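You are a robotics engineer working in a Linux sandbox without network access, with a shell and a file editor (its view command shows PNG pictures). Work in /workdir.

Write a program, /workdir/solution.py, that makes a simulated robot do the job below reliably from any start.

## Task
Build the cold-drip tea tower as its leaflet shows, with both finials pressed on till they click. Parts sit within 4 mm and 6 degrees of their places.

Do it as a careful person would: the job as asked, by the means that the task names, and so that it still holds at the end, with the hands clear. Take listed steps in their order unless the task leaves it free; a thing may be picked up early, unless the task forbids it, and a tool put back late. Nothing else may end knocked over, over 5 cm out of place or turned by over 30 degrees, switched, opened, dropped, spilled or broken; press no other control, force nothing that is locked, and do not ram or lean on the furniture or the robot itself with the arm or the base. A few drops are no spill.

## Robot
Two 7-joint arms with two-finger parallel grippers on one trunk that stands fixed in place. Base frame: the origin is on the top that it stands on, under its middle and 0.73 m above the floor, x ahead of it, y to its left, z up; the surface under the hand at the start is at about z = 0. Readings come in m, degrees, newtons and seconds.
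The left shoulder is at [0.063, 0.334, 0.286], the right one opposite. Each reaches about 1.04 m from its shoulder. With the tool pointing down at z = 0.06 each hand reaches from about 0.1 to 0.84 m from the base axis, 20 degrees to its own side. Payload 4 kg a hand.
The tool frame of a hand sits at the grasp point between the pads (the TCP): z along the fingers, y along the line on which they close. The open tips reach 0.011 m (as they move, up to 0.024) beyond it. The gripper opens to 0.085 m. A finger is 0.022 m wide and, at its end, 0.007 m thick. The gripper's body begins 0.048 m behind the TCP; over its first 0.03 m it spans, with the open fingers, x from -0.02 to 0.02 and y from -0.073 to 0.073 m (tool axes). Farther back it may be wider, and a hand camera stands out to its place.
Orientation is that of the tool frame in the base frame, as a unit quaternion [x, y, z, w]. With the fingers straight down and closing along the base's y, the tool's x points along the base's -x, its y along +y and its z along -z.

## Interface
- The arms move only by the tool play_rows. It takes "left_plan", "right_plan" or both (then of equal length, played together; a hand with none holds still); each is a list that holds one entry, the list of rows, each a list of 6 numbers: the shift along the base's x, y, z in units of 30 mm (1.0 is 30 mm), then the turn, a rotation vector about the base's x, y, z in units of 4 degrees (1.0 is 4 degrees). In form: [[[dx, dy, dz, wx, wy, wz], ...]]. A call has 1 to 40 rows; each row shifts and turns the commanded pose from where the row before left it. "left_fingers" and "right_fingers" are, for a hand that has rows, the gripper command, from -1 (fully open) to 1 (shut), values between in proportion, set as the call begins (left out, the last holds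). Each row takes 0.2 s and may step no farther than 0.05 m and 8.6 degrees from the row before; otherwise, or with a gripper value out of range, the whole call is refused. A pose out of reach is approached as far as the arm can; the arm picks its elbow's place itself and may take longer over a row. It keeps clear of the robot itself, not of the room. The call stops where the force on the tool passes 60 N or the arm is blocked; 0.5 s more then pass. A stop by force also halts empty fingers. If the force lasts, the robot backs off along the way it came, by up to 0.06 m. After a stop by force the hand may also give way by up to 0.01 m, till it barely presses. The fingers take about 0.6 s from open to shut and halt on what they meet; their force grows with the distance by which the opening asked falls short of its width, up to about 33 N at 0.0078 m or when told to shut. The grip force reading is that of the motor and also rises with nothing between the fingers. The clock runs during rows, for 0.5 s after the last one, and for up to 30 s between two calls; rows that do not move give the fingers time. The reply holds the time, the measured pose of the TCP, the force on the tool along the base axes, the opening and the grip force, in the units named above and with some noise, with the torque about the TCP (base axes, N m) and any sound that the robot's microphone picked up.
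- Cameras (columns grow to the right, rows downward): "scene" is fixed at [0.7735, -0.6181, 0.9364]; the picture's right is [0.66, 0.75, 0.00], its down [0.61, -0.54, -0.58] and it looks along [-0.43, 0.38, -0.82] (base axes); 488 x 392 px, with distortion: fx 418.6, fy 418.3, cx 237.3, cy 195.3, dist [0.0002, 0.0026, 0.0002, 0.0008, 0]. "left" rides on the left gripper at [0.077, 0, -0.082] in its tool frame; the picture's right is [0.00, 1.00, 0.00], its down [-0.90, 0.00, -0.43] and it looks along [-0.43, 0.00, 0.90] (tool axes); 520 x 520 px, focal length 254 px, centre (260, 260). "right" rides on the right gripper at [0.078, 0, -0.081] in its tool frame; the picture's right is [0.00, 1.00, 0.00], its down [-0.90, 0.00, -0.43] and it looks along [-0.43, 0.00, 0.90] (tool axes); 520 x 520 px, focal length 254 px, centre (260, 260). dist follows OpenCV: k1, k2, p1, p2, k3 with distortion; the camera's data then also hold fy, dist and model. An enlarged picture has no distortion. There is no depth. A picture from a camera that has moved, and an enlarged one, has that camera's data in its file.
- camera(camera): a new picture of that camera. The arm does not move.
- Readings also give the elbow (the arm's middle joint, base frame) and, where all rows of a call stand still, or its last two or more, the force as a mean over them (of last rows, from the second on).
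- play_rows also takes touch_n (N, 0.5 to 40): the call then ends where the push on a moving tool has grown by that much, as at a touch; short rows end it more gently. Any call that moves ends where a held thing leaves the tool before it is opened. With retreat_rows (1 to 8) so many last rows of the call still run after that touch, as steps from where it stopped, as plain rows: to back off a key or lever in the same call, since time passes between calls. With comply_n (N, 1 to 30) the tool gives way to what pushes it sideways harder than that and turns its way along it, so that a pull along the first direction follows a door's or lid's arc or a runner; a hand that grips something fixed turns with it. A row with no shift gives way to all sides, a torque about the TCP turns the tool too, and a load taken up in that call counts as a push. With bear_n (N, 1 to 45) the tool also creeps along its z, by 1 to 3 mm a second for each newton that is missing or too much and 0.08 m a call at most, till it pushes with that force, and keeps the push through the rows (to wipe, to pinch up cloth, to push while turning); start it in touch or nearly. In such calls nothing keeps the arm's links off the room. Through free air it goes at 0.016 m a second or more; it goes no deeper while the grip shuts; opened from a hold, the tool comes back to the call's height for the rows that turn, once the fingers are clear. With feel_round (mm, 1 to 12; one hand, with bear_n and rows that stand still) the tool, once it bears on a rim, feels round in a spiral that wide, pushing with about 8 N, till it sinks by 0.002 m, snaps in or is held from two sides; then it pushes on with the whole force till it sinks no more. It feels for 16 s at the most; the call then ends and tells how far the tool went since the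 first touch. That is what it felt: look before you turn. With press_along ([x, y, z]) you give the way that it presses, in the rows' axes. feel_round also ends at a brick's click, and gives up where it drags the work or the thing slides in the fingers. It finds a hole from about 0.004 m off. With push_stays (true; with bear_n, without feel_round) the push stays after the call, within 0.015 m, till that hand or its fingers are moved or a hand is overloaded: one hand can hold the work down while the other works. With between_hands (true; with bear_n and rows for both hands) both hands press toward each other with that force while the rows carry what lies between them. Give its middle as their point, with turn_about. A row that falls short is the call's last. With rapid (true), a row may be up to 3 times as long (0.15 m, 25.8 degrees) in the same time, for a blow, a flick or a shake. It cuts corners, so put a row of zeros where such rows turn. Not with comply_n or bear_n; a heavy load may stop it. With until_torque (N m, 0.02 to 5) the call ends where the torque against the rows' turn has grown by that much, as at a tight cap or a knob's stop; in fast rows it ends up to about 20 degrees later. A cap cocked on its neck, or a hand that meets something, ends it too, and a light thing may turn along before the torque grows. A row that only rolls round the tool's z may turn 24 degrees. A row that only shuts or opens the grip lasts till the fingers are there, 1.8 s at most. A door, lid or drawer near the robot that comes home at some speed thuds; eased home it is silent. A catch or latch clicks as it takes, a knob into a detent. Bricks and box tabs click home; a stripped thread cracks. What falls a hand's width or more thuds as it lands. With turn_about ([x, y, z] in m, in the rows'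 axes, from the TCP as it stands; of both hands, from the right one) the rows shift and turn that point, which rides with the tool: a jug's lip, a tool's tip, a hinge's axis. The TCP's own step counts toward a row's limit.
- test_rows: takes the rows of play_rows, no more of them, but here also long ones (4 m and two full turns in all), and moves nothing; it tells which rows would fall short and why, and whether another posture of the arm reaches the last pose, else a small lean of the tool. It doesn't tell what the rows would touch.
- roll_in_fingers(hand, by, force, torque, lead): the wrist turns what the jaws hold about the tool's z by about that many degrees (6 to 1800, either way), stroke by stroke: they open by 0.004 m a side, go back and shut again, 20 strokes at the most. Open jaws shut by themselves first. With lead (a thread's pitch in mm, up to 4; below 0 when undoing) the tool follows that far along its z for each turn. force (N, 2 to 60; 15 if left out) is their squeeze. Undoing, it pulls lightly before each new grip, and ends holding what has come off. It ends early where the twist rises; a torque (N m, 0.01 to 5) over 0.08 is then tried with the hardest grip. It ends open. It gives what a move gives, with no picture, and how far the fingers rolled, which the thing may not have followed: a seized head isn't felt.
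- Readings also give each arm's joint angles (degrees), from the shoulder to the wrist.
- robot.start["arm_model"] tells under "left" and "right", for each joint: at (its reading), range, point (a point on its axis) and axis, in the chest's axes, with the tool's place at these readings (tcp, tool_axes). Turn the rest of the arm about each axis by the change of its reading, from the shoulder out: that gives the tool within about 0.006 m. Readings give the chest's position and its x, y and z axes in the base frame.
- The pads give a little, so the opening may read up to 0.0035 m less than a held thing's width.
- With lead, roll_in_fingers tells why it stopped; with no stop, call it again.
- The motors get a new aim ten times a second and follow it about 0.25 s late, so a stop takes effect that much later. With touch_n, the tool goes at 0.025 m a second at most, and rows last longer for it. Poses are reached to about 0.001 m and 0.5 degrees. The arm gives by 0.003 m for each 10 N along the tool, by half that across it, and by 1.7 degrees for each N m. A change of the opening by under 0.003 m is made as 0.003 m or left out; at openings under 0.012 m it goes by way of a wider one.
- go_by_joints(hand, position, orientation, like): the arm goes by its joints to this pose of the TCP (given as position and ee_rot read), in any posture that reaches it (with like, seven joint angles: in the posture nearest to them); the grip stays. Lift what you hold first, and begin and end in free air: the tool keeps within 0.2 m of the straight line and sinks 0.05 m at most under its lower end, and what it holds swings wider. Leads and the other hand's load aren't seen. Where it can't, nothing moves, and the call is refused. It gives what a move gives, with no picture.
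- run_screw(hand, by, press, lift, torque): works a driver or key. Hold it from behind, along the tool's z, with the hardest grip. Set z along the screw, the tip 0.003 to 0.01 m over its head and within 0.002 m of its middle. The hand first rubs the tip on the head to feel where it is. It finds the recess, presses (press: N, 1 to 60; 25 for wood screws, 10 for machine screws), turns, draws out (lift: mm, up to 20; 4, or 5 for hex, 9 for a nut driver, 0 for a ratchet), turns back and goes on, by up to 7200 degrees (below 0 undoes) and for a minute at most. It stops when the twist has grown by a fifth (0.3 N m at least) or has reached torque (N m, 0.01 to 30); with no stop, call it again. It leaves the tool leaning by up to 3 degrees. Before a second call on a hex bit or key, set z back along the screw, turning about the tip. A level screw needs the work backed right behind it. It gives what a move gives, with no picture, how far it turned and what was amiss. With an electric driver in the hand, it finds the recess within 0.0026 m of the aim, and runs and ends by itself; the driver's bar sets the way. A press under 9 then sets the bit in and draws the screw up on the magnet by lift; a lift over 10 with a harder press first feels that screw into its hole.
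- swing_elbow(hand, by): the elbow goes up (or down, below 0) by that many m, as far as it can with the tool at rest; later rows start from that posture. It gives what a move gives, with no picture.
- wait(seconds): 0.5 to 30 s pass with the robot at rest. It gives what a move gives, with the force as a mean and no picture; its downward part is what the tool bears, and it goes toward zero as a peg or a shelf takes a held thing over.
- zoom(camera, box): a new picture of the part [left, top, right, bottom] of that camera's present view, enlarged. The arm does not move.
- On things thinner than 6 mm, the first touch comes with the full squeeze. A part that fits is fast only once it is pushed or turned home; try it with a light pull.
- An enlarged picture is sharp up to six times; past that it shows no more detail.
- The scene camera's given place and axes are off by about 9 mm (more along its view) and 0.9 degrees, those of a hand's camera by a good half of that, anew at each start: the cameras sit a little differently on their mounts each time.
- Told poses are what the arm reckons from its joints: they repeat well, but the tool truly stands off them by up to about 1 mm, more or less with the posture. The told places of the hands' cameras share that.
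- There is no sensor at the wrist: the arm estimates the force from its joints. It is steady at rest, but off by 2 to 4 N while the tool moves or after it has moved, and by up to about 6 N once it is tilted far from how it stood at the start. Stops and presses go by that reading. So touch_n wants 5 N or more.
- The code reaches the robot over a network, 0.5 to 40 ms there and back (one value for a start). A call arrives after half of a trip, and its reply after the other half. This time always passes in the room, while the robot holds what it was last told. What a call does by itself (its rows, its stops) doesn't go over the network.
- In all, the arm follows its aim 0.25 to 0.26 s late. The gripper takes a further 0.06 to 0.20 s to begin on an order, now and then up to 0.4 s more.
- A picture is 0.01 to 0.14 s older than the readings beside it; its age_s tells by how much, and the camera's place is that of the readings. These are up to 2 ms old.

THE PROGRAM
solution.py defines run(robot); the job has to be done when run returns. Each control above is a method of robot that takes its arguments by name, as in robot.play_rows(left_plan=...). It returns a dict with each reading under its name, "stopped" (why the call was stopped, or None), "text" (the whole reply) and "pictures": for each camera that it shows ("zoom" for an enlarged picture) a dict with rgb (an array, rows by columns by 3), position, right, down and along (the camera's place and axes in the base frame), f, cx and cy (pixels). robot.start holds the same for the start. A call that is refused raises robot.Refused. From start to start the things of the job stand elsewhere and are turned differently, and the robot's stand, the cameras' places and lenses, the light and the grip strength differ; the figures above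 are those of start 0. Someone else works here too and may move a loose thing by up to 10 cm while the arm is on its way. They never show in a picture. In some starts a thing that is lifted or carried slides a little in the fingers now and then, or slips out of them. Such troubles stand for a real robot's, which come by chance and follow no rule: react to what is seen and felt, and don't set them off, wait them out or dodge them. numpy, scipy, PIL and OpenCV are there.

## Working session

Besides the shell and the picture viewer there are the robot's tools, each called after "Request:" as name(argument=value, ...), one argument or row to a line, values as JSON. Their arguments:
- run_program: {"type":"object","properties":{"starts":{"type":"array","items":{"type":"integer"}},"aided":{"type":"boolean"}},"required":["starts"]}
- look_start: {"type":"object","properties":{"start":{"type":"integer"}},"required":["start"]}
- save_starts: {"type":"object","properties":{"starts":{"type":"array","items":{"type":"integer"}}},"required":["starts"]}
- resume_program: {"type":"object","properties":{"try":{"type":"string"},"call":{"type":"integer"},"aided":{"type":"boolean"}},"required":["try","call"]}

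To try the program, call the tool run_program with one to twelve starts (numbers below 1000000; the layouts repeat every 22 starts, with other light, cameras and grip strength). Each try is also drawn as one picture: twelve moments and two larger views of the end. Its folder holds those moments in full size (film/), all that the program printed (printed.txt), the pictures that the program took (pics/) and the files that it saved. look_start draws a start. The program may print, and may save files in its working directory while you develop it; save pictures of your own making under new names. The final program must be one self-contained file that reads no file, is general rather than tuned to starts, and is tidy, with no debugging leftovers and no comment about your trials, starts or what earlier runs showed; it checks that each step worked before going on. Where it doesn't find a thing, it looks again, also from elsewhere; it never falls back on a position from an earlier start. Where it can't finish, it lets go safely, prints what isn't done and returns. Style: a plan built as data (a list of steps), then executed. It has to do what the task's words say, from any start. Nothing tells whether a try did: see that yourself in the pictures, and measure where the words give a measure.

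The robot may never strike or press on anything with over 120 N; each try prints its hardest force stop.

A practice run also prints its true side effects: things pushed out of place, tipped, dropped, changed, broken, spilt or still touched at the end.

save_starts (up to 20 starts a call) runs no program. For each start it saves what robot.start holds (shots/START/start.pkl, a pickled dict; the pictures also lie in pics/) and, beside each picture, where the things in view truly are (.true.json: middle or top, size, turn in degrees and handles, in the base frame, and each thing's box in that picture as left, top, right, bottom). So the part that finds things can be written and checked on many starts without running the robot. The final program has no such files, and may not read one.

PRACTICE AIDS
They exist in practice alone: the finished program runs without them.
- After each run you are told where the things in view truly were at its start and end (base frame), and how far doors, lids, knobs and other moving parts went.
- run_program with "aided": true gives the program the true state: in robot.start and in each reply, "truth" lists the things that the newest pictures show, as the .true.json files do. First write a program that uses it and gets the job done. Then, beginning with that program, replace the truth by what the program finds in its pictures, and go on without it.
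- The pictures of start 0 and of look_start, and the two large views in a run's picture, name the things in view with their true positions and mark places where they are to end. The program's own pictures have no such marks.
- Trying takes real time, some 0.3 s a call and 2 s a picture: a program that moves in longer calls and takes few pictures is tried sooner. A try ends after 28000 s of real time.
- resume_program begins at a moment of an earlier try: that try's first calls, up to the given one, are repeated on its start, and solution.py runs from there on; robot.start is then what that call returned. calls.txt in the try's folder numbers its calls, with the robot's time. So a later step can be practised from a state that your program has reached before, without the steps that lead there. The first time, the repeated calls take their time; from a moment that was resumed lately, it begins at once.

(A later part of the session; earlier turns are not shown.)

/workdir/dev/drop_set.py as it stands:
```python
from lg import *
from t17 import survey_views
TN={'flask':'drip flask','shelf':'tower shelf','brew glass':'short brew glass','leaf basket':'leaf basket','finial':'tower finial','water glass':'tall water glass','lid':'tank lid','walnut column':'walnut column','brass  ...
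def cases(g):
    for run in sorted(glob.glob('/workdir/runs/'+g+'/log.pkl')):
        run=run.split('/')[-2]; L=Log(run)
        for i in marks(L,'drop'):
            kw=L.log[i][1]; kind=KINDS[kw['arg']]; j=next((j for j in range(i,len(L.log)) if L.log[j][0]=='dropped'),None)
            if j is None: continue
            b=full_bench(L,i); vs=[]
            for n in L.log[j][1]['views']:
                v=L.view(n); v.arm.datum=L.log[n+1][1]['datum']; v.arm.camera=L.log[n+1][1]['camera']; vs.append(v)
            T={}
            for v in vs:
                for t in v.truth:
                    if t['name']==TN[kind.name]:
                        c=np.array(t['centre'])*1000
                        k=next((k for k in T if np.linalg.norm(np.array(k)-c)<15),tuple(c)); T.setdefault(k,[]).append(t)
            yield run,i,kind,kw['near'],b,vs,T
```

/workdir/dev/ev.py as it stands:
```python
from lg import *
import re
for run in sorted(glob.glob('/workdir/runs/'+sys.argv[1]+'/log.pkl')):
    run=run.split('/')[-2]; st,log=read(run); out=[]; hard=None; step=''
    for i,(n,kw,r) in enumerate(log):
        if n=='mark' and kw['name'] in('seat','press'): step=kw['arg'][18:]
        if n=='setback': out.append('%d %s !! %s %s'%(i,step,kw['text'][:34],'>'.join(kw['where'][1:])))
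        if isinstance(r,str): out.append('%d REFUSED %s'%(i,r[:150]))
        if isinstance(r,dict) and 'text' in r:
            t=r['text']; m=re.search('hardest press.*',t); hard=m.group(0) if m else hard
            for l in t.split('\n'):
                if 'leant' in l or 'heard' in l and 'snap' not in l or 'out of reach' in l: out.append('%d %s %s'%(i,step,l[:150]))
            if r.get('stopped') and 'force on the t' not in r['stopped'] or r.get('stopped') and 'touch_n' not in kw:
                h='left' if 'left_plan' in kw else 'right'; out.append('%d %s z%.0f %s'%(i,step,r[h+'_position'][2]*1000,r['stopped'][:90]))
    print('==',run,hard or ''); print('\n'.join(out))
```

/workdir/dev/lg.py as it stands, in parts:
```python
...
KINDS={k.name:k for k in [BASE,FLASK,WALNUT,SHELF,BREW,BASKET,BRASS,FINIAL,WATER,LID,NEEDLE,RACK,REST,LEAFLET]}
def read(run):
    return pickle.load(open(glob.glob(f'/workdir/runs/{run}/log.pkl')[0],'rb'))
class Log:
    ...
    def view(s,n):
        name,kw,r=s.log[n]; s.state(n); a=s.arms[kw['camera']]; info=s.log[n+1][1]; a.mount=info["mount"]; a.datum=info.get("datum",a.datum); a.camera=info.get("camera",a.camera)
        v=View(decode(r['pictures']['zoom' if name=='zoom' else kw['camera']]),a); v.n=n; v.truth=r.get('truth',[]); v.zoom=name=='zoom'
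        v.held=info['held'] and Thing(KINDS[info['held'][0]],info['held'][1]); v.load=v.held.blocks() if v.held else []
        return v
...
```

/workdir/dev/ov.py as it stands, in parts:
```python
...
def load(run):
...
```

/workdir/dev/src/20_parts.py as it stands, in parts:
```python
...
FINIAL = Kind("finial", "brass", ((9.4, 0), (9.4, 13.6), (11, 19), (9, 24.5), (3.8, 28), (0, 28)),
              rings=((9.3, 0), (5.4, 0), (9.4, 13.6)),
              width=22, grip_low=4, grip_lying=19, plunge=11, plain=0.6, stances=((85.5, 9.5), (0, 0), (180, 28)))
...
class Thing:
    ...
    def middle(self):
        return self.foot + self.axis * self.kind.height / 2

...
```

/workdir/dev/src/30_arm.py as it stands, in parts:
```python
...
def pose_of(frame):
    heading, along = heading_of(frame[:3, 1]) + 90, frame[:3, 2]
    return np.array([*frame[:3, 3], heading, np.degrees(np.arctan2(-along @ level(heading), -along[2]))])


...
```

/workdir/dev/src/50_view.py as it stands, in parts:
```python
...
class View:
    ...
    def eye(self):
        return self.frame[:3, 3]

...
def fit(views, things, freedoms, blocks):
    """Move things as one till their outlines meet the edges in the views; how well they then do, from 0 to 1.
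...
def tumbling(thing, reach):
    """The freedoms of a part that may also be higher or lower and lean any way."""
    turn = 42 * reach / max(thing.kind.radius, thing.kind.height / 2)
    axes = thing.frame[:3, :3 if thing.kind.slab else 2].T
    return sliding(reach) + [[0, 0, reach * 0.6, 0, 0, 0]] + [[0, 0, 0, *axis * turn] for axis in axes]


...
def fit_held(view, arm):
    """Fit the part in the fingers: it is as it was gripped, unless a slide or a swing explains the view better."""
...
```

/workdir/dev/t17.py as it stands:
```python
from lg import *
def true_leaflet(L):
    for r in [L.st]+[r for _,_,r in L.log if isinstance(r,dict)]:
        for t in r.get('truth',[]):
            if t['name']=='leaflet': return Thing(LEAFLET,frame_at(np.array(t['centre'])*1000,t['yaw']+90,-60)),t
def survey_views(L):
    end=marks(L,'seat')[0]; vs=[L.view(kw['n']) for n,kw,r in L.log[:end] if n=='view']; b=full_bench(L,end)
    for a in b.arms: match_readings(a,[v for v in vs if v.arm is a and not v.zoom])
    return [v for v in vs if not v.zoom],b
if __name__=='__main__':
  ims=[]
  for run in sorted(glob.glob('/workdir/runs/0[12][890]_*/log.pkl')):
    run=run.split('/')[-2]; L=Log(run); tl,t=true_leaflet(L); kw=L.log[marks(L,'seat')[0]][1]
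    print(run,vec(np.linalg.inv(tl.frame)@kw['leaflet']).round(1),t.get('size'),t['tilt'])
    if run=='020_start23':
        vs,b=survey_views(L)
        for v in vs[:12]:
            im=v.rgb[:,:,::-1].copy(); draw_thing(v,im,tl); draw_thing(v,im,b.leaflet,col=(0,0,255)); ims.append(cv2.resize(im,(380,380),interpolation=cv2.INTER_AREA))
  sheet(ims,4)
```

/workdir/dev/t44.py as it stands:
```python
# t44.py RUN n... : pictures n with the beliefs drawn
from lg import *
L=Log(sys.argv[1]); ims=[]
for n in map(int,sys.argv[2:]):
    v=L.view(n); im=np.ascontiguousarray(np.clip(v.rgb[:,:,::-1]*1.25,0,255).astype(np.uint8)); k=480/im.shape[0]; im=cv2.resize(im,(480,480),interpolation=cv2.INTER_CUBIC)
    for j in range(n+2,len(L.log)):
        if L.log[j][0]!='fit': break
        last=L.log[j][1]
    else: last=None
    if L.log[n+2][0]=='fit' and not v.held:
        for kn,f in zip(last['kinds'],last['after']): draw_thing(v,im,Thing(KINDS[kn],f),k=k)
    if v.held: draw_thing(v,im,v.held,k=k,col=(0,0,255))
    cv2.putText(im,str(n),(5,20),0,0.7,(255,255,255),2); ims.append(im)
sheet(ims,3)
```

Request:
run_program(
  starts=[132,123],
  aided=true,
)

```text
start 132: the program ran to its end; ended at 1163 s after 700 calls; force stops 1, the hardest at 60 N; side effects: tower finial is still touched; picture: runs/031_start132/film.png
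truly, at the start (base frame, m): tower base middle [0.293, -0.177, 0.02], turned 139.0 degrees; drip flask middle [0.172, -0.319, 0.04], turned -37.0 degrees; walnut column middle [0.653, -0.323, 0.067], turned 124.0 degrees; brass column middle [0.595, -0.363, 0.059], turned 124.0 degrees; tower shelf middle [0.487, -0.435, 0.021], turned 136.0 degrees; walnut column middle [0.611, -0.261, 0.067], turned 124.0 degrees; brass column middle [0.553, -0.301, 0.059], turned 124.0 degrees; tower shelf middle [0.425, -0.5, 0.021], turned 136.0 degrees; short brew glass middle [0.112, -0.12, 0.032], turned -90.0 degrees; leaf basket middle [0.209, 0.097, 0.024], turned 168.0 degrees; tall water glass middle [0.361, -0.381, 0.044], turned -46.0 degrees; tank lid middle [0.146, -0.023, 0.009], turned 76.0 degrees; drip needle middle [0.546, -0.227, 0.071], turned 124.0 degrees; tower finial middle [0.445, -0.157, 0.011], turned 50.0 degrees; tower finial middle [0.505, -0.121, 0.011], turned 25.0 degrees; shelf rest middle [0.456, -0.468, 0.008], turned 136.0 degrees
truly, at the end (base frame, m): tower base middle [0.293, -0.177, 0.02], turned 139.0 degrees; drip flask middle [0.292, -0.177, 0.056], turned -42.0 degrees; walnut column middle [0.247, -0.137, 0.083], turned 53.0 degrees; brass column middle [0.37, -0.05, 0.051], turned -122.0 degrees; tower shelf middle [0.315, -0.043, 0.009], turned 157.0 degrees; walnut column middle [0.338, -0.216, 0.083], turned 127.0 degrees; brass column middle [0.247, -0.138, 0.18], turned 130.0 degrees; tower shelf middle [0.293, -0.177, 0.122], turned 139.0 degrees; short brew glass middle [0.293, -0.176, 0.145], turned -55.0 degrees; leaf basket middle [0.293, -0.175, 0.163], turned 127.0 degrees; tall water glass middle [0.361,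 -0.381, 0.044], turned -46.0 degrees; tank lid middle [0.146, -0.023, 0.009], turned 76.0 degrees; drip needle middle [0.546, -0.227, 0.071], turned 124.0 degrees; tower finial middle [0.445, -0.157, 0.011], turned 50.0 degrees; tower finial middle [0.526, -0.133, 0.074], turned 27.0 degrees; column rack middle [0.586, -0.287, 0.033], turned 124.0 degrees
  hook 0 0 tilt -0 [(802, np.float64(19.7), [15], [-1.0, -2.0, 0.0]), (807, np.float64(8.4), [32], [-1.0, -2.0, 3.0])]
panel 6: seat the finial (first): again
panel 6: seat the finial (first): the finial is not where it was
  hook 2 0 tilt 0 [(1016, np.float64(-0.5), [0], [0.0, 1.0, 6.0])]
panel 6: seat the finial (first): again
  hook -2 0 tilt -0 [(1111, np.float64(-0.4), [1], [-1.0, 1.0, 8.0])]
panel 6: seat the finial (first): again
  hook 0 2 tilt 0 [(1206, np.float64(-0.4), [0], [-1.0, 0.0, 6.0])]
panel 6: seat the finial (first): again
  hook 3 0 tilt 0 [(1303, np.float64(8.2), [4], [-1.0, -0.0, 1.0]), (1307, np.float64(-1.3), [4], [-1.0, -1.0, 9.0])]
panel 6: seat the finial (first): again
  hook -3 0 tilt -0 [(1404, np.float64(9.1), [1], [-2.0, 0.0, 0.0]), (1409, np.float64(3.4), [20], [-3.0, 1.0, 1.0])]
panel 6: seat the finial (first): again
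panel 6: seat the finial (first): the finial is not where it was
  hook 0 -3 tilt -0 [(1556, np.float64(8.7), [0], [0.0, 0.0, 0.0]), (1560, np.float64(-0.8), [0], [2.0, 0.0, 10.0])]
panel 6: seat the finial (first): again
  hook 4.5 0 tilt -0 [(1656, np.float64(7.8), [18], [-1.0, 1.0, 0.0]), (1661, np.float64(3.6), [18], [-0.0, 1.0, 1.0])]
panel 6: seat the finial (first): again
  hook -4.5 0 tilt -0 [(1792, np.float64(16.2), [3], [-1.0, 1.0, 0.0]), (1797, np.float64(15.1), [5], [-2.0, 1.0, -2.0])]
panel 6: seat the finial (first): the left hand was held up: out of reach
panel 6: seat the finial (first): the left hand was held up: stopped in row 3 (left hand): the force on the tool passed its limit at 60 N (the readings are from after the stop); the commanded pose is now the measured one
  hook 0 4.5 tilt -0 [(1844, np.float64(15.0), [1], [-0.0, 1.0, 1.0]), (1849, np.float64(15.2), [1], [-1.0, 0.0, 0.0])]
panel 6: seat the finial (first): again
  hook -7 0 tilt 0 [(1944, np.float64(-6.3), [0], [-0.0, 1.0, 1.0])]
panel 6: seat the finial (first): again
  hook 7 0 tilt 0 [(2039, np.float64(-7.4), [1], [-1.0, 0.0, -1.0])]
panel 6: seat the finial (first): again
t 1163.4 real 1121

start 123: the program ran to its end; ended at 1435 s after 793 calls; force stops 0; side effects: tower finial is still touched; picture: runs/031_start123/film.png
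truly, at the start (base frame, m): tower base middle [0.38, 0.069, 0.02], turned 6.0 degrees; drip flask middle [0.318, 0.255, 0.04], turned 170.0 degrees; walnut column middle [0.618, 0.29, 0.067], turned 172.0 degrees; brass column middle [0.608, 0.221, 0.059], turned 172.0 degrees; tower shelf middle [0.587, 0.082, 0.021], turned -171.0 degrees; walnut column middle [0.544, 0.301, 0.067], turned 172.0 degrees; brass column middle [0.534, 0.232, 0.059], turned 172.0 degrees; tower shelf middle [0.602, -0.007, 0.021], turned -171.0 degrees; short brew glass middle [-0.069, 0.118, 0.032], turned -124.0 degrees; leaf basket middle [0.213, 0.116, 0.024], turned 175.0 degrees; tall water glass middle [0.231, -0.102, 0.044], turned -77.0 degrees; tank lid middle [0.142, 0.199, 0.009], turned 157.0 degrees; drip needle middle [0.475, 0.276, 0.071], turned 172.0 degrees; tower finial middle [0.152, 0.323, 0.011], turned -164.0 degrees; tower finial middle [0.388, 0.319, 0.011], turned 97.0 degrees; leaflet middle [0.59, -0.191, 0.133], turned -179.0 degrees
truly, at the end (base frame, m): tower base middle [0.38, 0.069, 0.02], turned 6.0 degrees; drip flask middle [0.38, 0.069, 0.056], turned 160.0 degrees; walnut column middle [0.44, 0.075, 0.083], turned 140.0 degrees; brass column middle [0.321, 0.063, 0.18], turned -167.0 degrees; tower shelf middle [0.38, 0.069, 0.217], turned -174.0 degrees; walnut column middle [0.321, 0.063, 0.083], turned 163.0 degrees; brass column middle [0.44, 0.075, 0.18], turned -167.0 degrees; tower shelf middle [0.38, 0.07, 0.122], turned -174.0 degrees; short brew glass middle [0.381, 0.07, 0.145], turned -145.0 degrees; leaf basket middle [0.381, 0.07, 0.163], turned 176.0 degrees; tall water glass middle [0.231, -0.102, 0.044], turned -77.0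 degrees; tank lid middle [0.142, 0.199, 0.009], turned 157.0 degrees; drip needle middle [0.475, 0.276, 0.071], turned 172.0 degrees; tower finial middle [0.412, 0.29, 0.011], turned -174.0 degrees; tower finial middle [0.72, 0.239, 0.074], turned 115.0 degrees; column rack middle [0.546, 0.265, 0.033], turned 172.0 degrees
panel 3: seat the shelf: the shelf is not where it was
panel 6: seat the finial (first): the finial is not where it was
  hook 2 0 tilt -0 [(939, np.float64(-0.5), [1], [0.0, -0.0, -1.0])]
panel 6: seat the finial (first): again
panel 6: seat the finial (first): the finial is not where it was
  hook 0 2 tilt 0 [(1199, np.float64(-0.5), [0], [-1.0, 1.0, 1.0])]
panel 6: seat the finial (first): again
  hook 3 0 tilt -0 [(1296, np.float64(2.3), [11], [1.0, -2.0, 1.0])]
panel 6: seat the finial (first): the finial is not where it was
  hook -3 0 tilt 0 [(1460, np.float64(3.4), [16], [-1.0, 0.0, 2.0])]
panel 6: seat the finial (first): again
panel 6: seat the finial (first): the finial is not where it was
  hook 0 -3 tilt -0 [(1604, np.float64(8.1), [2], [-0.0, -3.0, 1.0]), (1609, np.float64(7.7), [3], [0.0, -3.0, 3.0])]
panel 6: seat the finial (first): again
  hook 4.5 0 tilt -0 [(1702, np.float64(8.5), [27], [-1.0, -2.0, 1.0]), (1707, np.float64(2.6), [28], [-1.0, -2.0, 2.0])]
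panel 6: seat the finial (first): again
panel 6: seat the finial (first): the finial is not where it was
  hook -4.5 0 tilt 0 [(1851, np.float64(8.7), [5], [-1.0, -0.0, 1.0]), (1856, np.float64(1.3), [9], [-0.0, -0.0, 3.0])]
panel 6: seat the finial (first): again
  hook 0 4.5 tilt 0 [(1950, np.float64(8.9), [0], [-1.0, -2.0, 2.0]), (1955, np.float64(8.0), [3], [-1.0, -1.0, 1.0])]
panel 6: seat the finial (first): again
  hook -7 0 tilt -0 [(2083, np.float64(8.3), [13], [-1.0, -2.0, 1.0]), (2087, np.float64(-4.0), [58], [-1.0, -0.0, 12.0])]
panel 6: seat the finial (first): again
  hook 7 0 tilt 0 [(2272, np.float64(4.3), [32], [1.0, -2.0, 2.0])]
panel 6: seat the finial (first): again
t 1435.5 real 1324
```

```bash
cd /workdir/dev; cat > t53.py <<'E'
# t53.py RUN from to: belief of the held part and of the support against the truth at each picture
from lg import *
from drop_set import TN
L=Log(sys.argv[1]); a,b=map(int,sys.argv[2:4])
for i,(n,kw,r) in list(enumerate(L.log))[a:b]:
    if n=='view' and kw['held']:
        v=L.view(kw['n']); h=v.held; T=[t for t in v.truth if t['name']==TN[h.kind.name]]
        if T:
            t=min(T,key=lambda t:np.linalg.norm(np.array(t['centre'])*1000-h.middle))
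            print(kw['n'],'held',h.middle.round(1),'lean %.0f'%h.lean,'true',(np.array(t['centre'])*1000),'tilt',t['tilt'],'yaw',t['yaw'],'o %.1f'%v.arm.opening)
E
python lg.py 031_start132 735 812 | cut -c1-170 | grep -v "fit sight finial"; python t53.py 031_start132 735 812; python ev.py '031*' | cut -c1-200
```

```text
755 camera left 
757    fit <genexpr> drip needle 1 q 0.55 [ 1.1 -0.1  0. ] [0. 0. 0.]
758 play l 15 {'touch_n': 8} t515 [ 506.8 -120.8   88.2  -44.9    0.3] o39.7 f [-0.  1.  1.] q3 -0  
759 zoom left [221, 222, 307, 308]
762 play l 1  t516 [ 506.7 -120.8   88.7  -44.9    0.3] o39.7 f [-0.  1.  1.] q3 -0  
763 play l 13 {'touch_n': 8} t519 [ 506.7 -120.1   28.2  -45.4   -0.1] o39.7 f [0. 0. 0.] q3 -1  
764 zoom left [223, 276, 309, 362]
767 play l 1  t520 [ 506.8 -120.2   28.7  -45.4   -0.2] o39.7 f [0. 0. 1.] q3 -1  
768 play l 1 {'fingers': 1.0} t521 [ 506.7 -120.2   29.   -45.4   -0.3] o21.7 f [0. 1. 1.] q3 -1  
769 play l 7  t523 [ 506.3 -120.2   88.9  -45.4   -0.3] o20.8 f [-1. -0.  0.] q3 -1  
770 ## line_up 
771 play l 11  t526 [ 367.  -196.8  314.1  -56.1   -0.3] o20.8 f [-1.  1.  0.] q3 -3  
772 zoom left [181, 152, 422, 393]
774    fit sight_tower base 10 q 0.64 [ 0.3 -0.   0. ] [ 0.   0.  -0.3]
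775    fit sight_tower base 10 q 0.64 [0.3 0.  0. ] [ 0.   0.  -0.3]
776 play l 3  t527 [ 309.1 -236.   303.4  -56.1   -0.5] o20.8 f [-0.  0.  0.] q3 -3  
777 zoom left [111, 158, 353, 400]
779    fit sight_tower base 10 q 0.65 [-0.4  0.1 -1.4] [0.  0.  0.2]
780    fit sight_tower base 10 q 0.66 [-0.5  0.2 -1.7] [0.  0.  0.2]
781 play l 3  t530 [ 337.4 -216.7  288.   -56.2   -0.1] o20.8 f [-1. -0.  1.] q3 -4  
782 zoom left [145, 157, 399, 411]
784    fit sight_tower base 10 q 0.68 [0. 0. 0.] [0.  0.  0.1]
785    fit sight_tower base 10 q 0.68 [ 0.  -0.   0.1] [0.  0.  0.1]
786 zoom left [211, 248, 319, 356]
788    fit fit_held finial 1 q 0.53 [ 0.4  0.3 -0. ] [ 0. -0.  0.]
789    fit fit_held finial 1 q 0.56 [ 0.2  0.1 -1. ] [ 0. -0.  0.]
790    fit fit_held finial 1 q 0.52 [ 0.9 -0.5 -0.2] [ 0.  -4.3  0. ]
791    fit fit_held finial 1 q 0.53 [ 0.4  0.3 -3.3] [ 0. -0.  0.]
792    fit fit_held finial 1 q 0.54 [ 0.1  0.6 -3.2] [0.  1.8 0. ]
793    fit fit_held finial 1 q 0.50 [0.6 0.4 4.7] [ 0. -0.  0.]
794    fit fit_held finial 1 q 0.51 [ 1.3 -0.6  4.2] [ 0.  -5.4  0. ]
795    fit fit_held finial 1 q 0.46 [-0.3 -0.2  3.4] [ 0. -0.  0.]
796    fit fit_held finial 1 q 0.46 [-0.2 -0.3  3.4] [ 0.  -0.6  0. ]
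797    fit line_up brass column 1 q 0.56 [ 0.3 -0.   0. ] [ 0.  0. -0.]
798 play l 4 {'touch_n': 14} t533 [ 338.2 -216.2  272.8  -56.1   -0.2] o20.8 f [-0. -1. -0.] q3 -4  
799 ## lower 
800 play l 9 {'touch_n': 8} t534 [ 338.3 -216.4  272.7  -56.1   -0.6] o20.8 f [-1. -2.  0.] q3 -4 stopped in row 4 (left hand): the force on the too 
801 wait r 0 {'seconds': 1} t536 [ 386.5 -525.   429.7  -30.9   -0.3] o74.1 f [ 0. -0. -2.] q3 25  
802 zoom left [211, 266, 317, 372]
804 ## lower 
805 play l 10 {'touch_n': 14} t538 [ 340.7 -219.1  261.4  -55.6   -1.5] o21.1 f [-1. -1.  2.] q3 -4 stopped in row 10 (left hand): the force on the to 
806 wait r 0 {'seconds': 1} t540 [ 386.5 -525.   429.7  -30.9   -0.3] o74.1 f [ 0. -0. -2.] q3 25  
807 zoom left [211, 266, 317, 372]
809 play l 4  t541 [ 340.5 -218.4  295.7  -55.5   -1.3] o21.1 f [-2.  1. -1.] q3 -4  
810 ## put_down 
811 play l 13  t544 [ 506.9 -120.1   89.4  -45.7   -0.4] o21.1 f [-1. -1.  1.] q3 -2  
772 held [ 366.9 -196.7  299.1] lean 0 true [ 371. -205.  290.] tilt 15 yaw 62.0 o 20.8
777 held [ 309.1 -235.8  288.4] lean 0 true [ 313. -244.  279.] tilt 15 yaw 62.0 o 20.8
782 held [ 337.2 -216.5  273. ] lean 0 true [ 342. -225.  263.] tilt 15 yaw 62.0 o 20.8
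786 held [ 337.2 -216.5  273. ] lean 0 true [ 342. -225.  263.] tilt 15 yaw 62.0 o 20.8
802 held [ 338.6 -216.   257.7] lean 0 true [ 342. -225.  248.] tilt 15 yaw 62.0 o 20.8
807 held [ 340.9 -218.8  246.4] lean 1 true [ 344. -226.  238.] tilt 32 yaw 64.0 o 21.1
== 031_start123 
323 shelf z66 stopped in row 5 (right hand): the held thing left the tool; the commanded pose is now the
325 shelf !! the shelf is not where it was fetch>pick>rise>slide>arrive>check_hold
841 finial (first) z174 stopped in row 5 (right hand): the held thing left the tool; the commanded pose is now the
843 finial (first) !! the finial is not where it was <genexpr>>_offer>line_up>overlook>go>arrive>check_hold
950 finial (first) !! again <genexpr>>_offer
1004 finial (first) heard: thud
1004 finial (first) z262 stopped in row 10 (right hand): the held thing left the tool; the commanded pose is now th
1006 finial (first) !! the finial is not where it was <genexpr>>_offer>line_up>overlook>go>arrive>check_hold
1210 finial (first) !! again <genexpr>>_offer
1300 finial (first) z89 stopped in row 15 (right hand): the held thing left the tool; the commanded pose is now th
1302 finial (first) !! the finial is not where it was <genexpr>>_offer>put_back>put_down>go>arrive>check_hold
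1470 finial (first) !! again <genexpr>>_offer
1509 finial (first) !! the finial is not where it was fetch>pick>take_hold>sight
1619 finial (first) !! again <genexpr>>_offer
1718 finial (first) !! again <genexpr>>_offer
1757 finial (first) !! the finial is not where it was fetch>pick>take_hold>sight
1867 finial (first) !! again <genexpr>>_offer
1966 finial (first) !! again <genexpr>>_offer
2097 finial (first) !! again <genexpr>>_offer
2283 finial (first) !! again <genexpr>>_offer
== 031_start132 
818 finial (first) !! again <genexpr>>_offer
857 finial (first) !! the finial is not where it was fetch>pick>take_hold>sight
1026 finial (first) !! again <genexpr>>_offer
1121 finial (first) !! again <genexpr>>_offer
1217 finial (first) !! again <genexpr>>_offer
1318 finial (first) !! again <genexpr>>_offer
1419 finial (first) !! again <genexpr>>_offer
1458 finial (first) !! the finial is not where it was fetch>pick>take_hold>sight
1570 finial (first) !! again <genexpr>>_offer
1672 finial (first) !! again <genexpr>>_offer
1802 finial (first) !! the left hand was held up: out of  <genexpr>>_offer>put_back>put_down>go>arrive
1806 finial (first) z120 stopped in row 3 (left hand): the force on the tool passed its limit at 60 N (the readings
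1808 finial (first) !! the left hand was held up: stopped put_back>put_down>go>arrive
1842 finial (first) heard: pop
1851 finial (first) heard: thud, thud
1859 finial (first) !! again <genexpr>>_offer
1954 finial (first) !! again <genexpr>>_offer
2049 finial (first) !! again <genexpr>>_offer
```

```bash
cd /workdir/dev; cat > t54.py <<'E'
# all slides: the truth of a held part against the grip as taken, in the tool frame
from lg import *
from drop_set import TN
for run in sorted(sum((glob.glob('/workdir/runs/'+g+'/log.pkl') for g in sys.argv[1:]),[])):
    run=run.split('/')[-2]; st,log=read(run); first=None; said=False; last=None
    for i,(n,kw,r) in enumerate(log):
        if n=='mark' and kw['name']=='pick': first=None; said=False
        if n=='mark' and kw['name']=='lower': said=True
        if isinstance(r,dict) and 'left_position' in r: last=r
        if n=='view' and kw['held'] and not said:
            h=log[kw['n']][1]['camera']; rep=log[kw['n']][2]
            if not rep.get('truth'): continue
            F=np.eye(4); F[:3,:3]=Rotation.from_quat(last[h+'_ee_rot']).as_matrix(); F[:3,3]=1000*np.array(last[h+'_position'])
            th=Thing(KINDS[kw['held'][0]],kw['held'][1]); T=[t for t in rep['truth'] if t['name']==TN[th.kind.name]]
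            if not T: continue
            t=min(T,key=lambda t:np.linalg.norm(np.array(t['centre'])*1000-th.middle)); d=np.array(t['centre'])*1000-th.middle
            if (np.linalg.norm(d)>3.2 or t['tilt']>3) and np.linalg.norm(d)<80:
                print(run[:3],run[9:],kw['n'],'%-13s'%th.kind.name,'tool d',(d@F[:3,:3]).round(1),'dz %.1f'%d[2],'tilt',t['tilt'],'hand tilt %.0f'%pose_of(F)[4],'o %.1f'%(last[h+'_opening']*1000)); said=True
E
python t54.py '01[5-9]*' '02[0-7]*' '030*' '031*' 2>&1 | tail -70; python t44.py 031_start132 772 786 802 807
```

```text
017 23 534 finial        tool d [-0.2  0.2 -0.7] dz 0.4 tilt 85 hand tilt -42 o 21.1
017 23 602 finial        tool d [ 2.2 -0.1 -0.4] dz 0.4 tilt 85 hand tilt 0 o 21.5
017 23 630 finial        tool d [ 1.5  0.2 -1.5] dz 0.5 tilt 84 hand tilt 30 o 20.7
018 22 527 finial        tool d [-0.5 -0.2 -0.4] dz 0.4 tilt 85 hand tilt 0 o 21.6
018 22 582 finial        tool d [ 2.8 -0.7 -0.4] dz 0.4 tilt 85 hand tilt 0 o 21.6
018 24 163 walnut column tool d [ 1.4 -1.1  7.5] dz -7.5 tilt 0 hand tilt 1 o 19.6
018 24 505 shelf         tool d [-0.9 -1.7  4. ] dz -4.0 tilt 0 hand tilt -0 o 56.0
018 25 512 finial        tool d [ 0.2  1.9 -0.6] dz 0.4 tilt 85 hand tilt 30 o 21.1
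018 26 113 flask         tool d [ 1.3 -0.1  5.6] dz -5.6 tilt 0 hand tilt 0 o 56.1
018 27 206 walnut column tool d [ 3.1  0.8 -1. ] dz 0.2 tilt 0 hand tilt 14 o 19.9
018 27 423 brass column  tool d [ 3.5  0.4 -0.4] dz 0.4 tilt 0 hand tilt 0 o 16.0
018 27 469 shelf         tool d [3.3 0.9 0. ] dz 0.0 tilt 0 hand tilt -0 o 56.0
018 28 119 flask         tool d [ 3.3  1.5 -0.7] dz -0.2 tilt 0 hand tilt 15 o 57.9
019 24 329 brew glass    tool d [-3.3  0.4  0.6] dz -0.6 tilt 0 hand tilt 0 o 50.0
019 24 663 finial        tool d [ 0.  -0.3  0.3] dz -0.1 tilt 4 hand tilt -55 o 20.8
019 24 820 drip needle   tool d [-3.2 -0.2  0.7] dz -0.7 tilt 1 hand tilt 0 o 18.0
020 32 810 drip needle   tool d [-0.1 -0.7  4.5] dz -4.5 tilt 0 hand tilt -0 o 17.6
020 33 615 finial        tool d [-1.   0.8  2.3] dz 0.9 tilt 5 hand tilt 85 o 21.5
020 33 1056 finial        tool d [-3.2  0.7 -0.4] dz 3.1 tilt 2 hand tilt 70 o 21.5
020 34 651 finial        tool d [ 1.6 -0.2  0.3] dz -1.7 tilt 4 hand tilt 86 o 21.6
021 25 559 shelf         tool d [ 1.7 -0.7  4.7] dz -5.0 tilt 1 hand tilt 15 o 56.0
021 26 425 brass column  tool d [ 1.1  0.1 16.7] dz -16.7 tilt 0 hand tilt -0 o 15.6
021 31 821 finial        tool d [ 0.1 -0.6  0.2] dz -0.2 tilt 180 hand tilt -0 o 21.6
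021 35 540 shelf         tool d [-0.3 -0.1  3.3] dz -3.3 tilt 1 hand tilt -0 o 56.0
021 35 1247 finial        tool d [ 0.6 -0.4 -0.4] dz 0.4 tilt 179 hand tilt -0 o 21.7
021 35 1326 finial        tool d [-3.   0.  -0.3] dz 0.3 tilt 178 hand tilt 0 o 21.7
022 29 594 shelf         tool d [-0.4 -0.1  4.7] dz -4.7 tilt 0 hand tilt 0 o 56.1
022 29 1116 water glass   tool d [ 0.3 -0.2  3.9] dz -3.9 tilt 0 hand tilt 0 o 56.8
022 35 306 shelf         tool d [ 0.5 -0.3  4.6] dz -4.6 tilt 1 hand tilt -0 o 56.0
022 38 292 walnut column tool d [ 0.7 -0.4 -6.4] dz 6.4 tilt 0 hand tilt -0 o 20.0
022 43 288 walnut column tool d [ 0.5 -0.  -6.5] dz 6.1 tilt 0 hand tilt 15 o 20.0
022 43 348 shelf         tool d [-0.8 -0.3  7.3] dz -7.3 tilt 0 hand tilt 0 o 55.9
022 43 1160 water glass   tool d [-0.7  0.1  3.4] dz -3.4 tilt 0 hand tilt -0 o 57.0
023 39 259 walnut column tool d [ 3.1  0.5 -6.5] dz 6.5 tilt 0 hand tilt 0 o 19.6
023 39 452 shelf         tool d [ 1.  -0.2  3.4] dz -3.4 tilt 0 hand tilt -0 o 55.9
023 39 977 finial        tool d [ 0.1  1.  -0.9] dz 0.9 tilt 5 hand tilt -0 o 21.6
023 50 313 shelf         tool d [0.1 0.4 3.2] dz -3.2 tilt 0 hand tilt -0 o 56.1
023 52 539 brass column  tool d [ 0.1 -0.5 20.3] dz -20.3 tilt 1 hand tilt 0 o 15.6
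023 52 744 finial        tool d [0.7 0.2 0.7] dz -0.5 tilt 4 hand tilt -15 o 21.3
023 52 1177 lid           tool d [ 2.4 -0.4  2.3] dz -3.2 tilt 3 hand tilt 30 o 56.7
024 42 1443 lid           tool d [ 0.6 -0.2  6. ] dz -6.0 tilt 0 hand tilt 0 o 56.8
024 56 256 walnut column tool d [ 3.1  0.5 10.5] dz -10.9 tilt 0 hand tilt 15 o 19.6
024 56 319 shelf         tool d [ 1.5 -0.3  4. ] dz -4.3 tilt 1 hand tilt 15 o 56.0
024 56 480 brass column  tool d [-1.1 -0.1  3. ] dz -3.0 tilt 1 hand tilt 0 o 16.1
026 24 450 walnut column tool d [18.7  0.3 17.8] dz -25.8 tilt 179 hand tilt 48 o 20.0
026 26 189 flask         tool d [ 4.  -0.3  2.8] dz -3.7 tilt 3 hand tilt 15 o 56.1
026 26 689 leaf basket   tool d [ 0.7 -0.3  0.5] dz 0.3 tilt 4 hand tilt -53 o 50.7
026 28 592 brew glass    tool d [12.2  0.4 18.2] dz 7.1 tilt 7 hand tilt -75 o 48.6
026 28 1290 finial        tool d [-0.4 -0.9  1.6] dz -1.6 tilt 4 hand tilt -0 o 21.1
026 28 1677 water glass   tool d [-1.2 -0.3  3.9] dz -3.9 tilt 2 hand tilt 0 o 57.0
027 39 190 walnut column tool d [-1.3  0.3  2.9] dz -2.9 tilt 0 hand tilt -0 o 19.6
027 42 193 walnut column tool d [0.8 0.4 3.1] dz -3.2 tilt 0 hand tilt 15 o 19.6
027 42 319 shelf         tool d [ 0.3 -0.3  4. ] dz -4.0 tilt 0 hand tilt 0 o 56.0
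027 42 1127 water glass   tool d [ 2.4 -0.1  2.3] dz -2.9 tilt 1 hand tilt 15 o 56.8
027 56 599 shelf         tool d [2.8 0.1 5.8] dz -6.3 tilt 2 hand tilt 15 o 56.0
027 65 608 shelf         tool d [0.5 0.7 4.2] dz -4.2 tilt 0 hand tilt -0 o 55.9
030 123 171 flask         tool d [1.1 0.  3.1] dz -3.1 tilt 0 hand tilt 0 o 56.1
030 123 805 finial        tool d [-0.  -0.4 -0.6] dz 0.6 tilt 4 hand tilt 0 o 21.1
030 132 263 walnut column tool d [2.  0.4 7.7] dz -7.9 tilt 1 hand tilt 15 o 19.5
030 132 623 shelf         tool d [1.4 0.2 3.3] dz -3.5 tilt 1 hand tilt 15 o 56.1
031 132 772 finial        tool d [9.2 1.2 9.2] dz -9.1 tilt 15 hand tilt -0 o 20.8
```

View /workdir/dev/a.png

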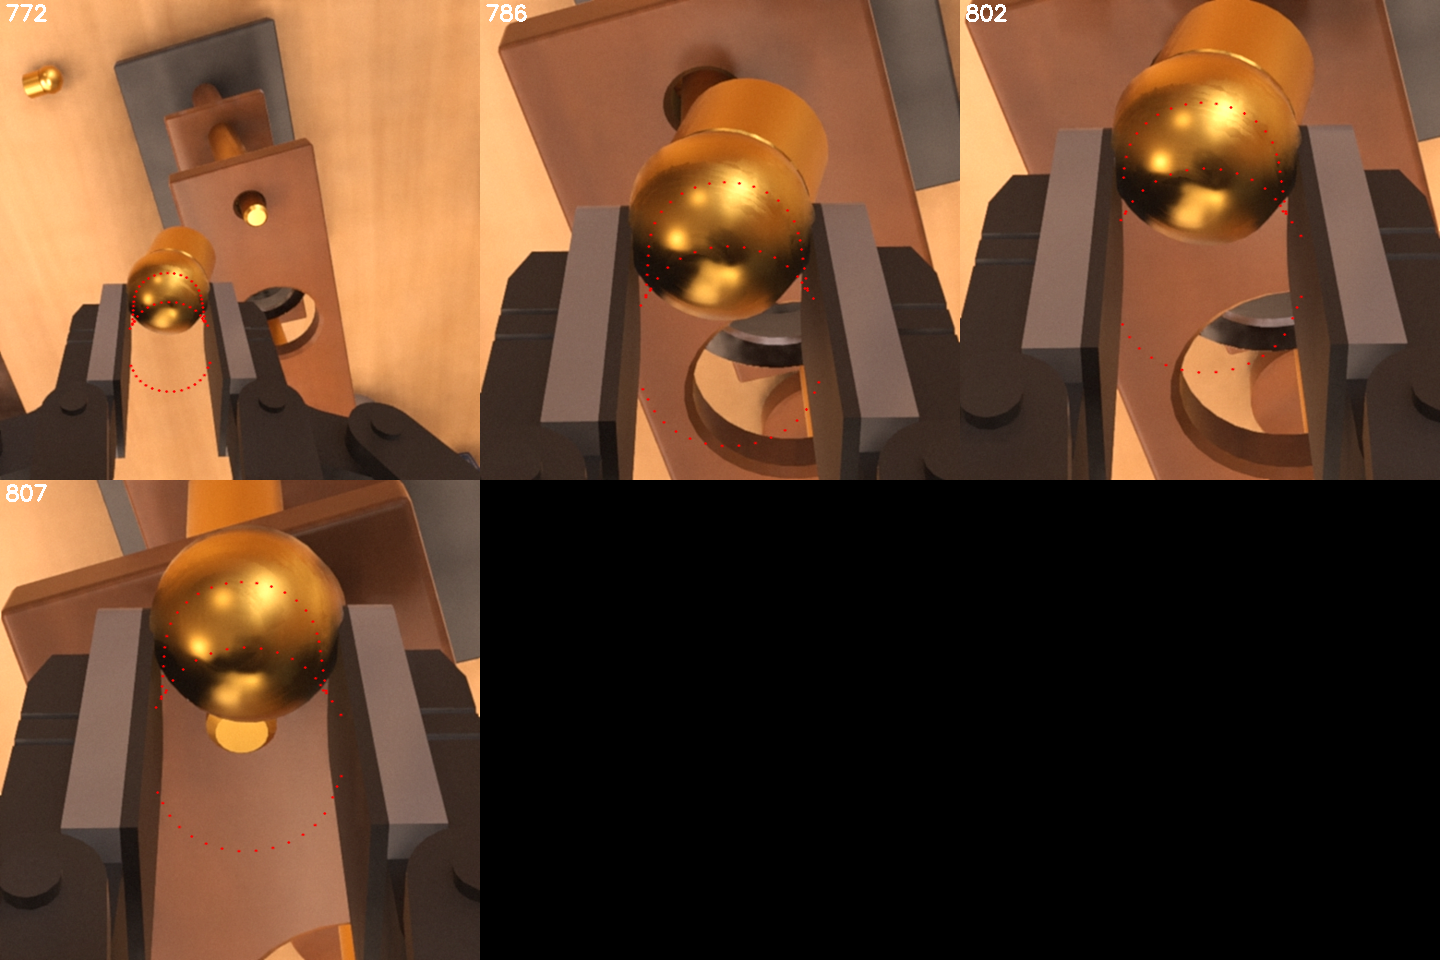

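```bash
cd /workdir/dev; cat > t55.py <<'E'
# fit_held again on every logged picture that it was given: quality by kind, with the truth where there is one
from lg import *
from drop_set import TN
import collections
Q=collections.defaultdict(list)
for run in sorted(sum((glob.glob('/workdir/runs/'+g+'/log.pkl') for g in sys.argv[1:]),[])):
    run=run.split('/')[-2]; L=Log(run); log=L.log
    for i,(n,kw,r) in enumerate(log):
        if n=='view' and kw['held'] and i+1<len(log) and log[i+1][0]=='fit' and log[i+1][1]['who']=='fit_held':
            v=L.view(kw['n']); a=v.arm; a.held=v.held; a.grip=np.linalg.inv(a.frame)@v.held.frame; m0=v.held.middle
            q=fit_held(v,a); h=a.held; T=[t for t in v.truth if t['name']==TN[h.kind.name]]
            t=min(T,key=lambda t:np.linalg.norm(np.array(t['centre'])*1000-h.middle)) if T else None
            Q[h.kind.name].append((round(q,2),run[:3]+run[9:],kw['n'],'moved %.0f'%np.linalg.norm(h.middle-m0),t and 'err %.0f t%d'%(np.linalg.norm(np.array(t['centre'])*1000-h.middle),t['tilt'])))
pickle.dump(dict(Q),open('q_%s.pkl'%sys.argv[1][:3],'wb'))
E
export OMP_NUM_THREADS=1 OPENBLAS_NUM_THREADS=1; (timeout 560 python t55.py '024*' '027*' '031*' > o1.txt 2>&1 & timeout 560 python t55.py '029*' '030*' '028*' > o2.txt 2>&1; wait); cat o1.txt o2.txt; python - <<'E'
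import pickle,numpy as np
A=pickle.load(open('q_024.pkl','rb')); B=pickle.load(open('q_029.pkl','rb'))
for k in A:
    r=sorted(A[k]+B.get(k,[]),key=lambda x:x[0]); print(k,len(r),'median',r[len(r)//2][0]); 
    for x in r[:9 if k=='finial' else 3]: print('    ',float(x[0]),*x[1:])
E
```

```text
flask 27 median 0.66
     0.58 031132 141 moved 1 err 1 t1
     0.59 02442 134 moved 1 err 1 t1
     0.59 02846 178 moved 1 err 3 t0
walnut column 53 median 0.79
     0.65 02449 203 moved 3 err 2 t1
     0.66 030123 312 moved 1 err 1 t0
     0.67 02439 266 moved 1 err 2 t0
shelf 49 median 0.74
     0.53 02442 322 moved 2 err 1 t0
     0.55 02442 836 moved 3 err 2 t0
     0.57 02451 326 moved 2 err 3 t0
brew glass 26 median 0.66
     0.55 02456 382 moved 1 err 1 t0
     0.57 02756 382 moved 1 err 1 t0
     0.58 02451 385 moved 1 err 2 t0
leaf basket 26 median 0.66
     0.59 02442 435 moved 3 err 3 t0
     0.6 02765 437 moved 0 err 1 t0
     0.61 02441 441 moved 2 err 2 t0
brass column 48 median 0.83
     0.71 02451 500 moved 1 err 2 t0
     0.71 02456 491 moved 1 err 3 t0
     0.72 02742 551 moved 1 err 0 t0
finial 69 median 0.82
     0.53 031132 786 moved 1 err 14 t15
     0.62 029127 908 moved 1 None
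     0.66 029127 892 moved 2 None
     0.67 030127 1261 moved 1 err 1 t2
     0.71 030123 819 moved 1 err 1 t4
     0.72 030127 1289 moved 1 err 1 t2
     0.75 02771 760 moved 1 err 1 t2
     0.75 030123 1308 moved 1 err 1 t0
     0.75 030127 1247 moved 1 err 1 t1
water glass 16 median 0.69
     0.56 02451 1038 moved 2 err 2 t0
     0.57 02739 1224 moved 1 err 1 t0
     0.63 02756 1068 moved 0 err 1 t0
lid 16 median 0.72
     0.6 029115 1272 moved 1 None
     0.62 02742 1223 moved 1 err 1 t0
     0.62 02771 1270 moved 1 err 1 t0
drip needle 16 median 0.71
     0.65 02449 1415 moved 1 err 2 t0
     0.67 02771 1321 moved 3 err 2 t1
     0.67 029104 1365 moved 0 None
```

```bash
cd /workdir/dev; cat > t56.py <<'E'
# held finials: constrained fit against the free one
from lg import *
out=[]
for run in sorted(sum((glob.glob('/workdir/runs/'+g+'/log.pkl') for g in sys.argv[1:]),[])):
    run=run.split('/')[-2]; L=Log(run); log=L.log; low=False
    for i,(n,kw,r) in enumerate(log):
        if n=='mark': low=kw['name']=='lower'
        if n=='view' and kw['held'] and kw['held'][0]=='finial' and (low or log[i+1][0]=='fit' and log[i+1][1]['who']=='fit_held'):
            v=L.view(kw['n']); a=v.arm; a.held=h=v.held; a.grip=np.linalg.inv(a.frame)@h.frame
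            q=fit_held(v,a); l=h.lean; m=h.middle
            q2=[fit([v],[h],tumbling(h,reach),[]) for reach in (9,6,3)][-1]
            T=[t for t in v.truth if 'finial' in t['name']]; t=min(T,key=lambda t:np.linalg.norm(np.array(t['centre'])*1000-h.middle)) if T else None
            out.append((t['tilt'] if t else -1,run[:3]+run[9:],kw['n'],'low' if low else 'up',q,l,q2,h.lean,np.linalg.norm(h.middle-m)))
pickle.dump(out,open('q_%s.pkl'%sys.argv[1][:3],'wb'))
E
export OMP_NUM_THREADS=1 OPENBLAS_NUM_THREADS=1; (timeout 560 python t56.py '024*' '027*' '031*' > o1.txt 2>&1 & timeout 560 python t56.py '029*' '030*' '028*' '026*' > o2.txt 2>&1; wait); cat o1.txt o2.txt; python - <<'E'
import pickle,numpy as np
R=sorted(pickle.load(open('q_024.pkl','rb'))+pickle.load(open('q_029.pkl','rb')))
n=0
for r in R:
    if r[0]>3 or r[4]<0.72 or r[6]-r[4]>0.05 or r[5]>3: print('true %3d %7s %4d %-3s | q %.2f lean %2.0f | free %.2f (%+.2f) lean %2.0f moved %.1f'%(*r[:7],r[6]-r[4],*r[7:]))
    else: n+=1
print(n,'others')
E
```

```text
true  -1  029127  892 up  | q 0.66 lean  0 | free 0.80 (+0.14) lean 10 moved 0.9
true  -1  029127  908 low | q 0.62 lean  0 | free 0.56 (-0.07) lean 36 moved 7.8
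true   1   02451  758 up  | q 0.79 lean  0 | free 0.87 (+0.09) lean  2 moved 2.3
true   2   02771  760 up  | q 0.75 lean  0 | free 0.82 (+0.07) lean  2 moved 1.5
true   2  030127 1261 low | q 0.67 lean  0 | free 0.73 (+0.06) lean 11 moved 3.0
true   2  031123 1604 low | q 0.80 lean  0 | free 0.86 (+0.06) lean  2 moved 1.7
true   3   02441  854 up  | q 0.76 lean  0 | free 0.87 (+0.10) lean  2 moved 0.9
true   3  031123 1955 low | q 0.71 lean  0 | free 0.66 (-0.05) lean 40 moved 13.6
true   4   02628 1301 up  | q 0.66 lean  0 | free 0.58 (-0.08) lean 41 moved 9.2
true   4  030123  819 up  | q 0.71 lean  0 | free 0.83 (+0.13) lean  4 moved 1.9
true   4  031132 1303 low | q 0.73 lean  0 | free 0.67 (-0.06) lean 26 moved 5.8
true   4  031132 1307 low | q 0.72 lean  0 | free 0.55 (-0.17) lean 35 moved 9.3
true   5  031123 1851 low | q 0.68 lean  0 | free 0.68 (+0.01) lean 29 moved 6.2
true   5  031132 1797 low | q 0.67 lean  0 | free 0.65 (-0.03) lean 32 moved 6.6
true   9  031123 1856 low | q 0.82 lean 10 | free 0.62 (-0.20) lean 33 moved 10.3
true  11  031123 1296 low | q 0.84 lean 11 | free 0.75 (-0.09) lean  5 moved 6.2
true  13  031123 2083 low | q 0.83 lean 15 | free 0.72 (-0.11) lean 25 moved 2.4
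true  15  031132  786 up  | q 0.53 lean  0 | free 0.53 (-0.00) lean 11 moved 2.9
true  15  031132  802 low | q 0.54 lean  0 | free 0.49 (-0.04) lean 10 moved 12.6
true  16  031123 1460 low | q 0.76 lean 18 | free 0.57 (-0.19) lean 25 moved 10.3
true  18  031132 1656 low | q 0.57 lean  0 | free 0.57 (+0.00) lean 34 moved 13.7
true  18  031132 1661 low | q 0.63 lean  0 | free 0.55 (-0.08) lean 51 moved 11.1
true  20  031132 1409 low | q 0.72 lean 23 | free 0.59 (-0.13) lean 27 moved 8.2
true  27  031123 1702 low | q 0.59 lean  0 | free 0.66 (+0.06) lean 12 moved 3.5
true  28  031123 1707 low | q 0.63 lean  0 | free 0.76 (+0.13) lean 39 moved 3.0
true  32  031123 2272 low | q 0.62 lean  0 | free 0.60 (-0.02) lean 30 moved 6.2
true  32  031132  807 low | q 0.44 lean  1 | free 0.32 (-0.12) lean 34 moved 9.8
true  58  031123 2087 low | q 0.53 lean  0 | free 0.54 (+0.01) lean  2 moved 18.5
77 others
```

```bash
cd /workdir/dev; cat > t57.py <<'E'
from lg import *
R=[]
for run in sorted(sum((glob.glob('/workdir/runs/'+g+'/log.pkl') for g in sys.argv[1:]),[])):
    run=run.split('/')[-2]; st,log=read(run)
    for i,(n,kw,r) in enumerate(log):
        if n=='fit' and kw['who']=='sight' and kw['kinds'][0]=='finial' and log[i+1][0]!='fit':
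            j=i
            while log[j][0]=='fit': j-=1
            q=max(x[1]['q'] for x in log[j+1:i+1]); 
            if 0.5<q<0.72:
                rep=log[kw['views'][-1]][2]; T=[t for t in rep.get('truth',[]) if 'finial' in t['name']]; m=Thing(FINIAL,kw['after'][0]).middle
                t=min(T,key=lambda t:np.linalg.norm(np.array(t['centre'])*1000-m)) if T else None
                R.append('%.2f %s %d n%d %s'%(q,run,i,i-j,t and (round(np.linalg.norm(np.array(t['centre'])*1000-m)),t['tilt'])))
print('\n'.join(sorted(R)))
E
python t57.py '02[2-9]*' '03*'
```

```text
0.51 030_start132 1418 n31 (628, 0)
0.52 030_start132 1474 n31 (628, 0)
0.52 030_start132 1822 n31 (622, 0)
0.53 022_start31 854 n30 (4, 0)
0.53 024_start56 858 n30 (3, 85)
0.53 030_start132 1531 n31 (618, 0)
0.54 030_start132 1655 n30 (585, 0)
0.54 030_start132 1710 n30 (619, 0)
0.54 030_start132 1766 n30 (588, 0)
0.54 031_start123 1756 n30 (1, 0)
0.55 023_start39 856 n1 (71, 84)
0.55 024_start56 1089 n30 (3, 85)
0.55 030_start132 1991 n30 (614, 0)
0.55 030_start132 2047 n31 (625, 0)
0.56 024_start56 957 n31 (4, 85)
0.56 029_start109 1098 n1 None
0.56 030_start132 1937 n31 (626, 0)
0.57 024_start56 1139 n31 (6, 85)
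0.57 024_start56 1188 n31 (6, 85)
0.57 024_start56 723 n31 (7, 85)
0.58 024_start56 1006 n31 (6, 85)
0.58 024_start56 774 n31 (7, 85)
0.58 027_start42 678 n1 (101, 85)
0.58 030_start132 1599 n30 (620, 0)
0.59 031_start123 1508 n30 (1, 0)
0.60 030_start132 1881 n30 (619, 0)
0.61 024_start42 1005 n30 (4, 0)
0.61 024_start56 1055 n31 (6, 85)
0.61 024_start56 824 n31 (6, 85)
0.62 024_start56 908 n31 (6, 85)
0.62 029_start109 1094 n30 None
0.67 030_start132 959 n30 (120, 85)
0.67 030_start132 968 n1 (3, 40)
0.68 022_start31 902 n30 (4, 0)
0.68 022_start36 698 n30 (5, 0)
0.68 023_start52 726 n30 (1, 0)
0.68 029_start123 1022 n30 None
0.68 030_start132 963 n1 (3, 40)
0.69 024_start51 945 n30 (6, 0)
0.69 029_start115 731 n30 None
0.69 031_start123 1657 n30 (1, 0)
0.69 031_start123 2227 n30 (5, 0)
0.69 031_start132 969 n30 (4, 0)
0.70 023_start49 731 n30 (3, 0)
0.70 027_start71 732 n30 (3, 0)
0.70 030_start132 1266 n30 (4, 0)
0.70 031_start123 1151 n30 (2, 0)
0.70 031_start123 1806 n30 (4, 0)
0.70 031_start123 1905 n30 (3, 0)
0.70 031_start123 2467 n30 (1, 0)
0.70 031_start132 1608 n30 (3, 0)
0.70 031_start132 1897 n30 (2, 0)
0.70 031_start132 922 n1 (1, 84)
0.71 022_start29 1037 n30 (5, 0)
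0.71 022_start31 703 n30 (1, 0)
0.71 022_start31 906 n1 (1, 0)
0.71 022_start38 766 n30 (4, 0)
0.71 022_start43 755 n30 (4, 0)
0.71 023_start52 733 n1 (0, 0)
0.71 024_start49 1210 n30 (5, 0)
0.71 024_start49 902 n30 (3, 0)
0.71 026_start28 1275 n30 (2, 0)
0.71 027_start65 731 n30 (5, 0)
0.71 030_start123 1276 n30 (1, 0)
0.71 030_start127 1202 n30 (2, 0)
0.71 030_start127 756 n30 (2, 0)
0.71 030_start132 755 n30 (1, 0)
0.71 031_start123 1248 n30 (2, 0)
0.71 031_start123 1367 n1 (1, 84)
0.71 031_start123 1415 n30 (5, 0)
0.71 031_start123 1559 n30 (2, 0)
0.71 031_start123 2038 n30 (4, 0)
0.71 031_start123 2321 n30 (5, 84)
0.71 031_start132 1064 n30 (4, 0)
0.71 031_start132 1159 n30 (2, 0)
0.71 031_start132 1356 n30 (4, 0)
0.71 031_start132 1508 n30 (2, 0)
0.71 031_start132 1710 n30 (2, 0)
0.71 031_start132 1992 n30 (2, 0)
0.72 026_start28 1556 n30 (2, 0)
0.72 027_start39 920 n1 (2, 84)
0.72 027_start42 847 n30 (1, 0)
0.72 027_start71 1115 n30 (4, 0)
0.72 028_start48 1614 n30 (1, 0)
0.72 029_start104 805 n30 None
0.72 029_start109 842 n30 None
0.72 029_start132 776 n30 None
0.72 029_start132 967 n30 None
0.72 031_start132 1744 n30 (5, 0)
```

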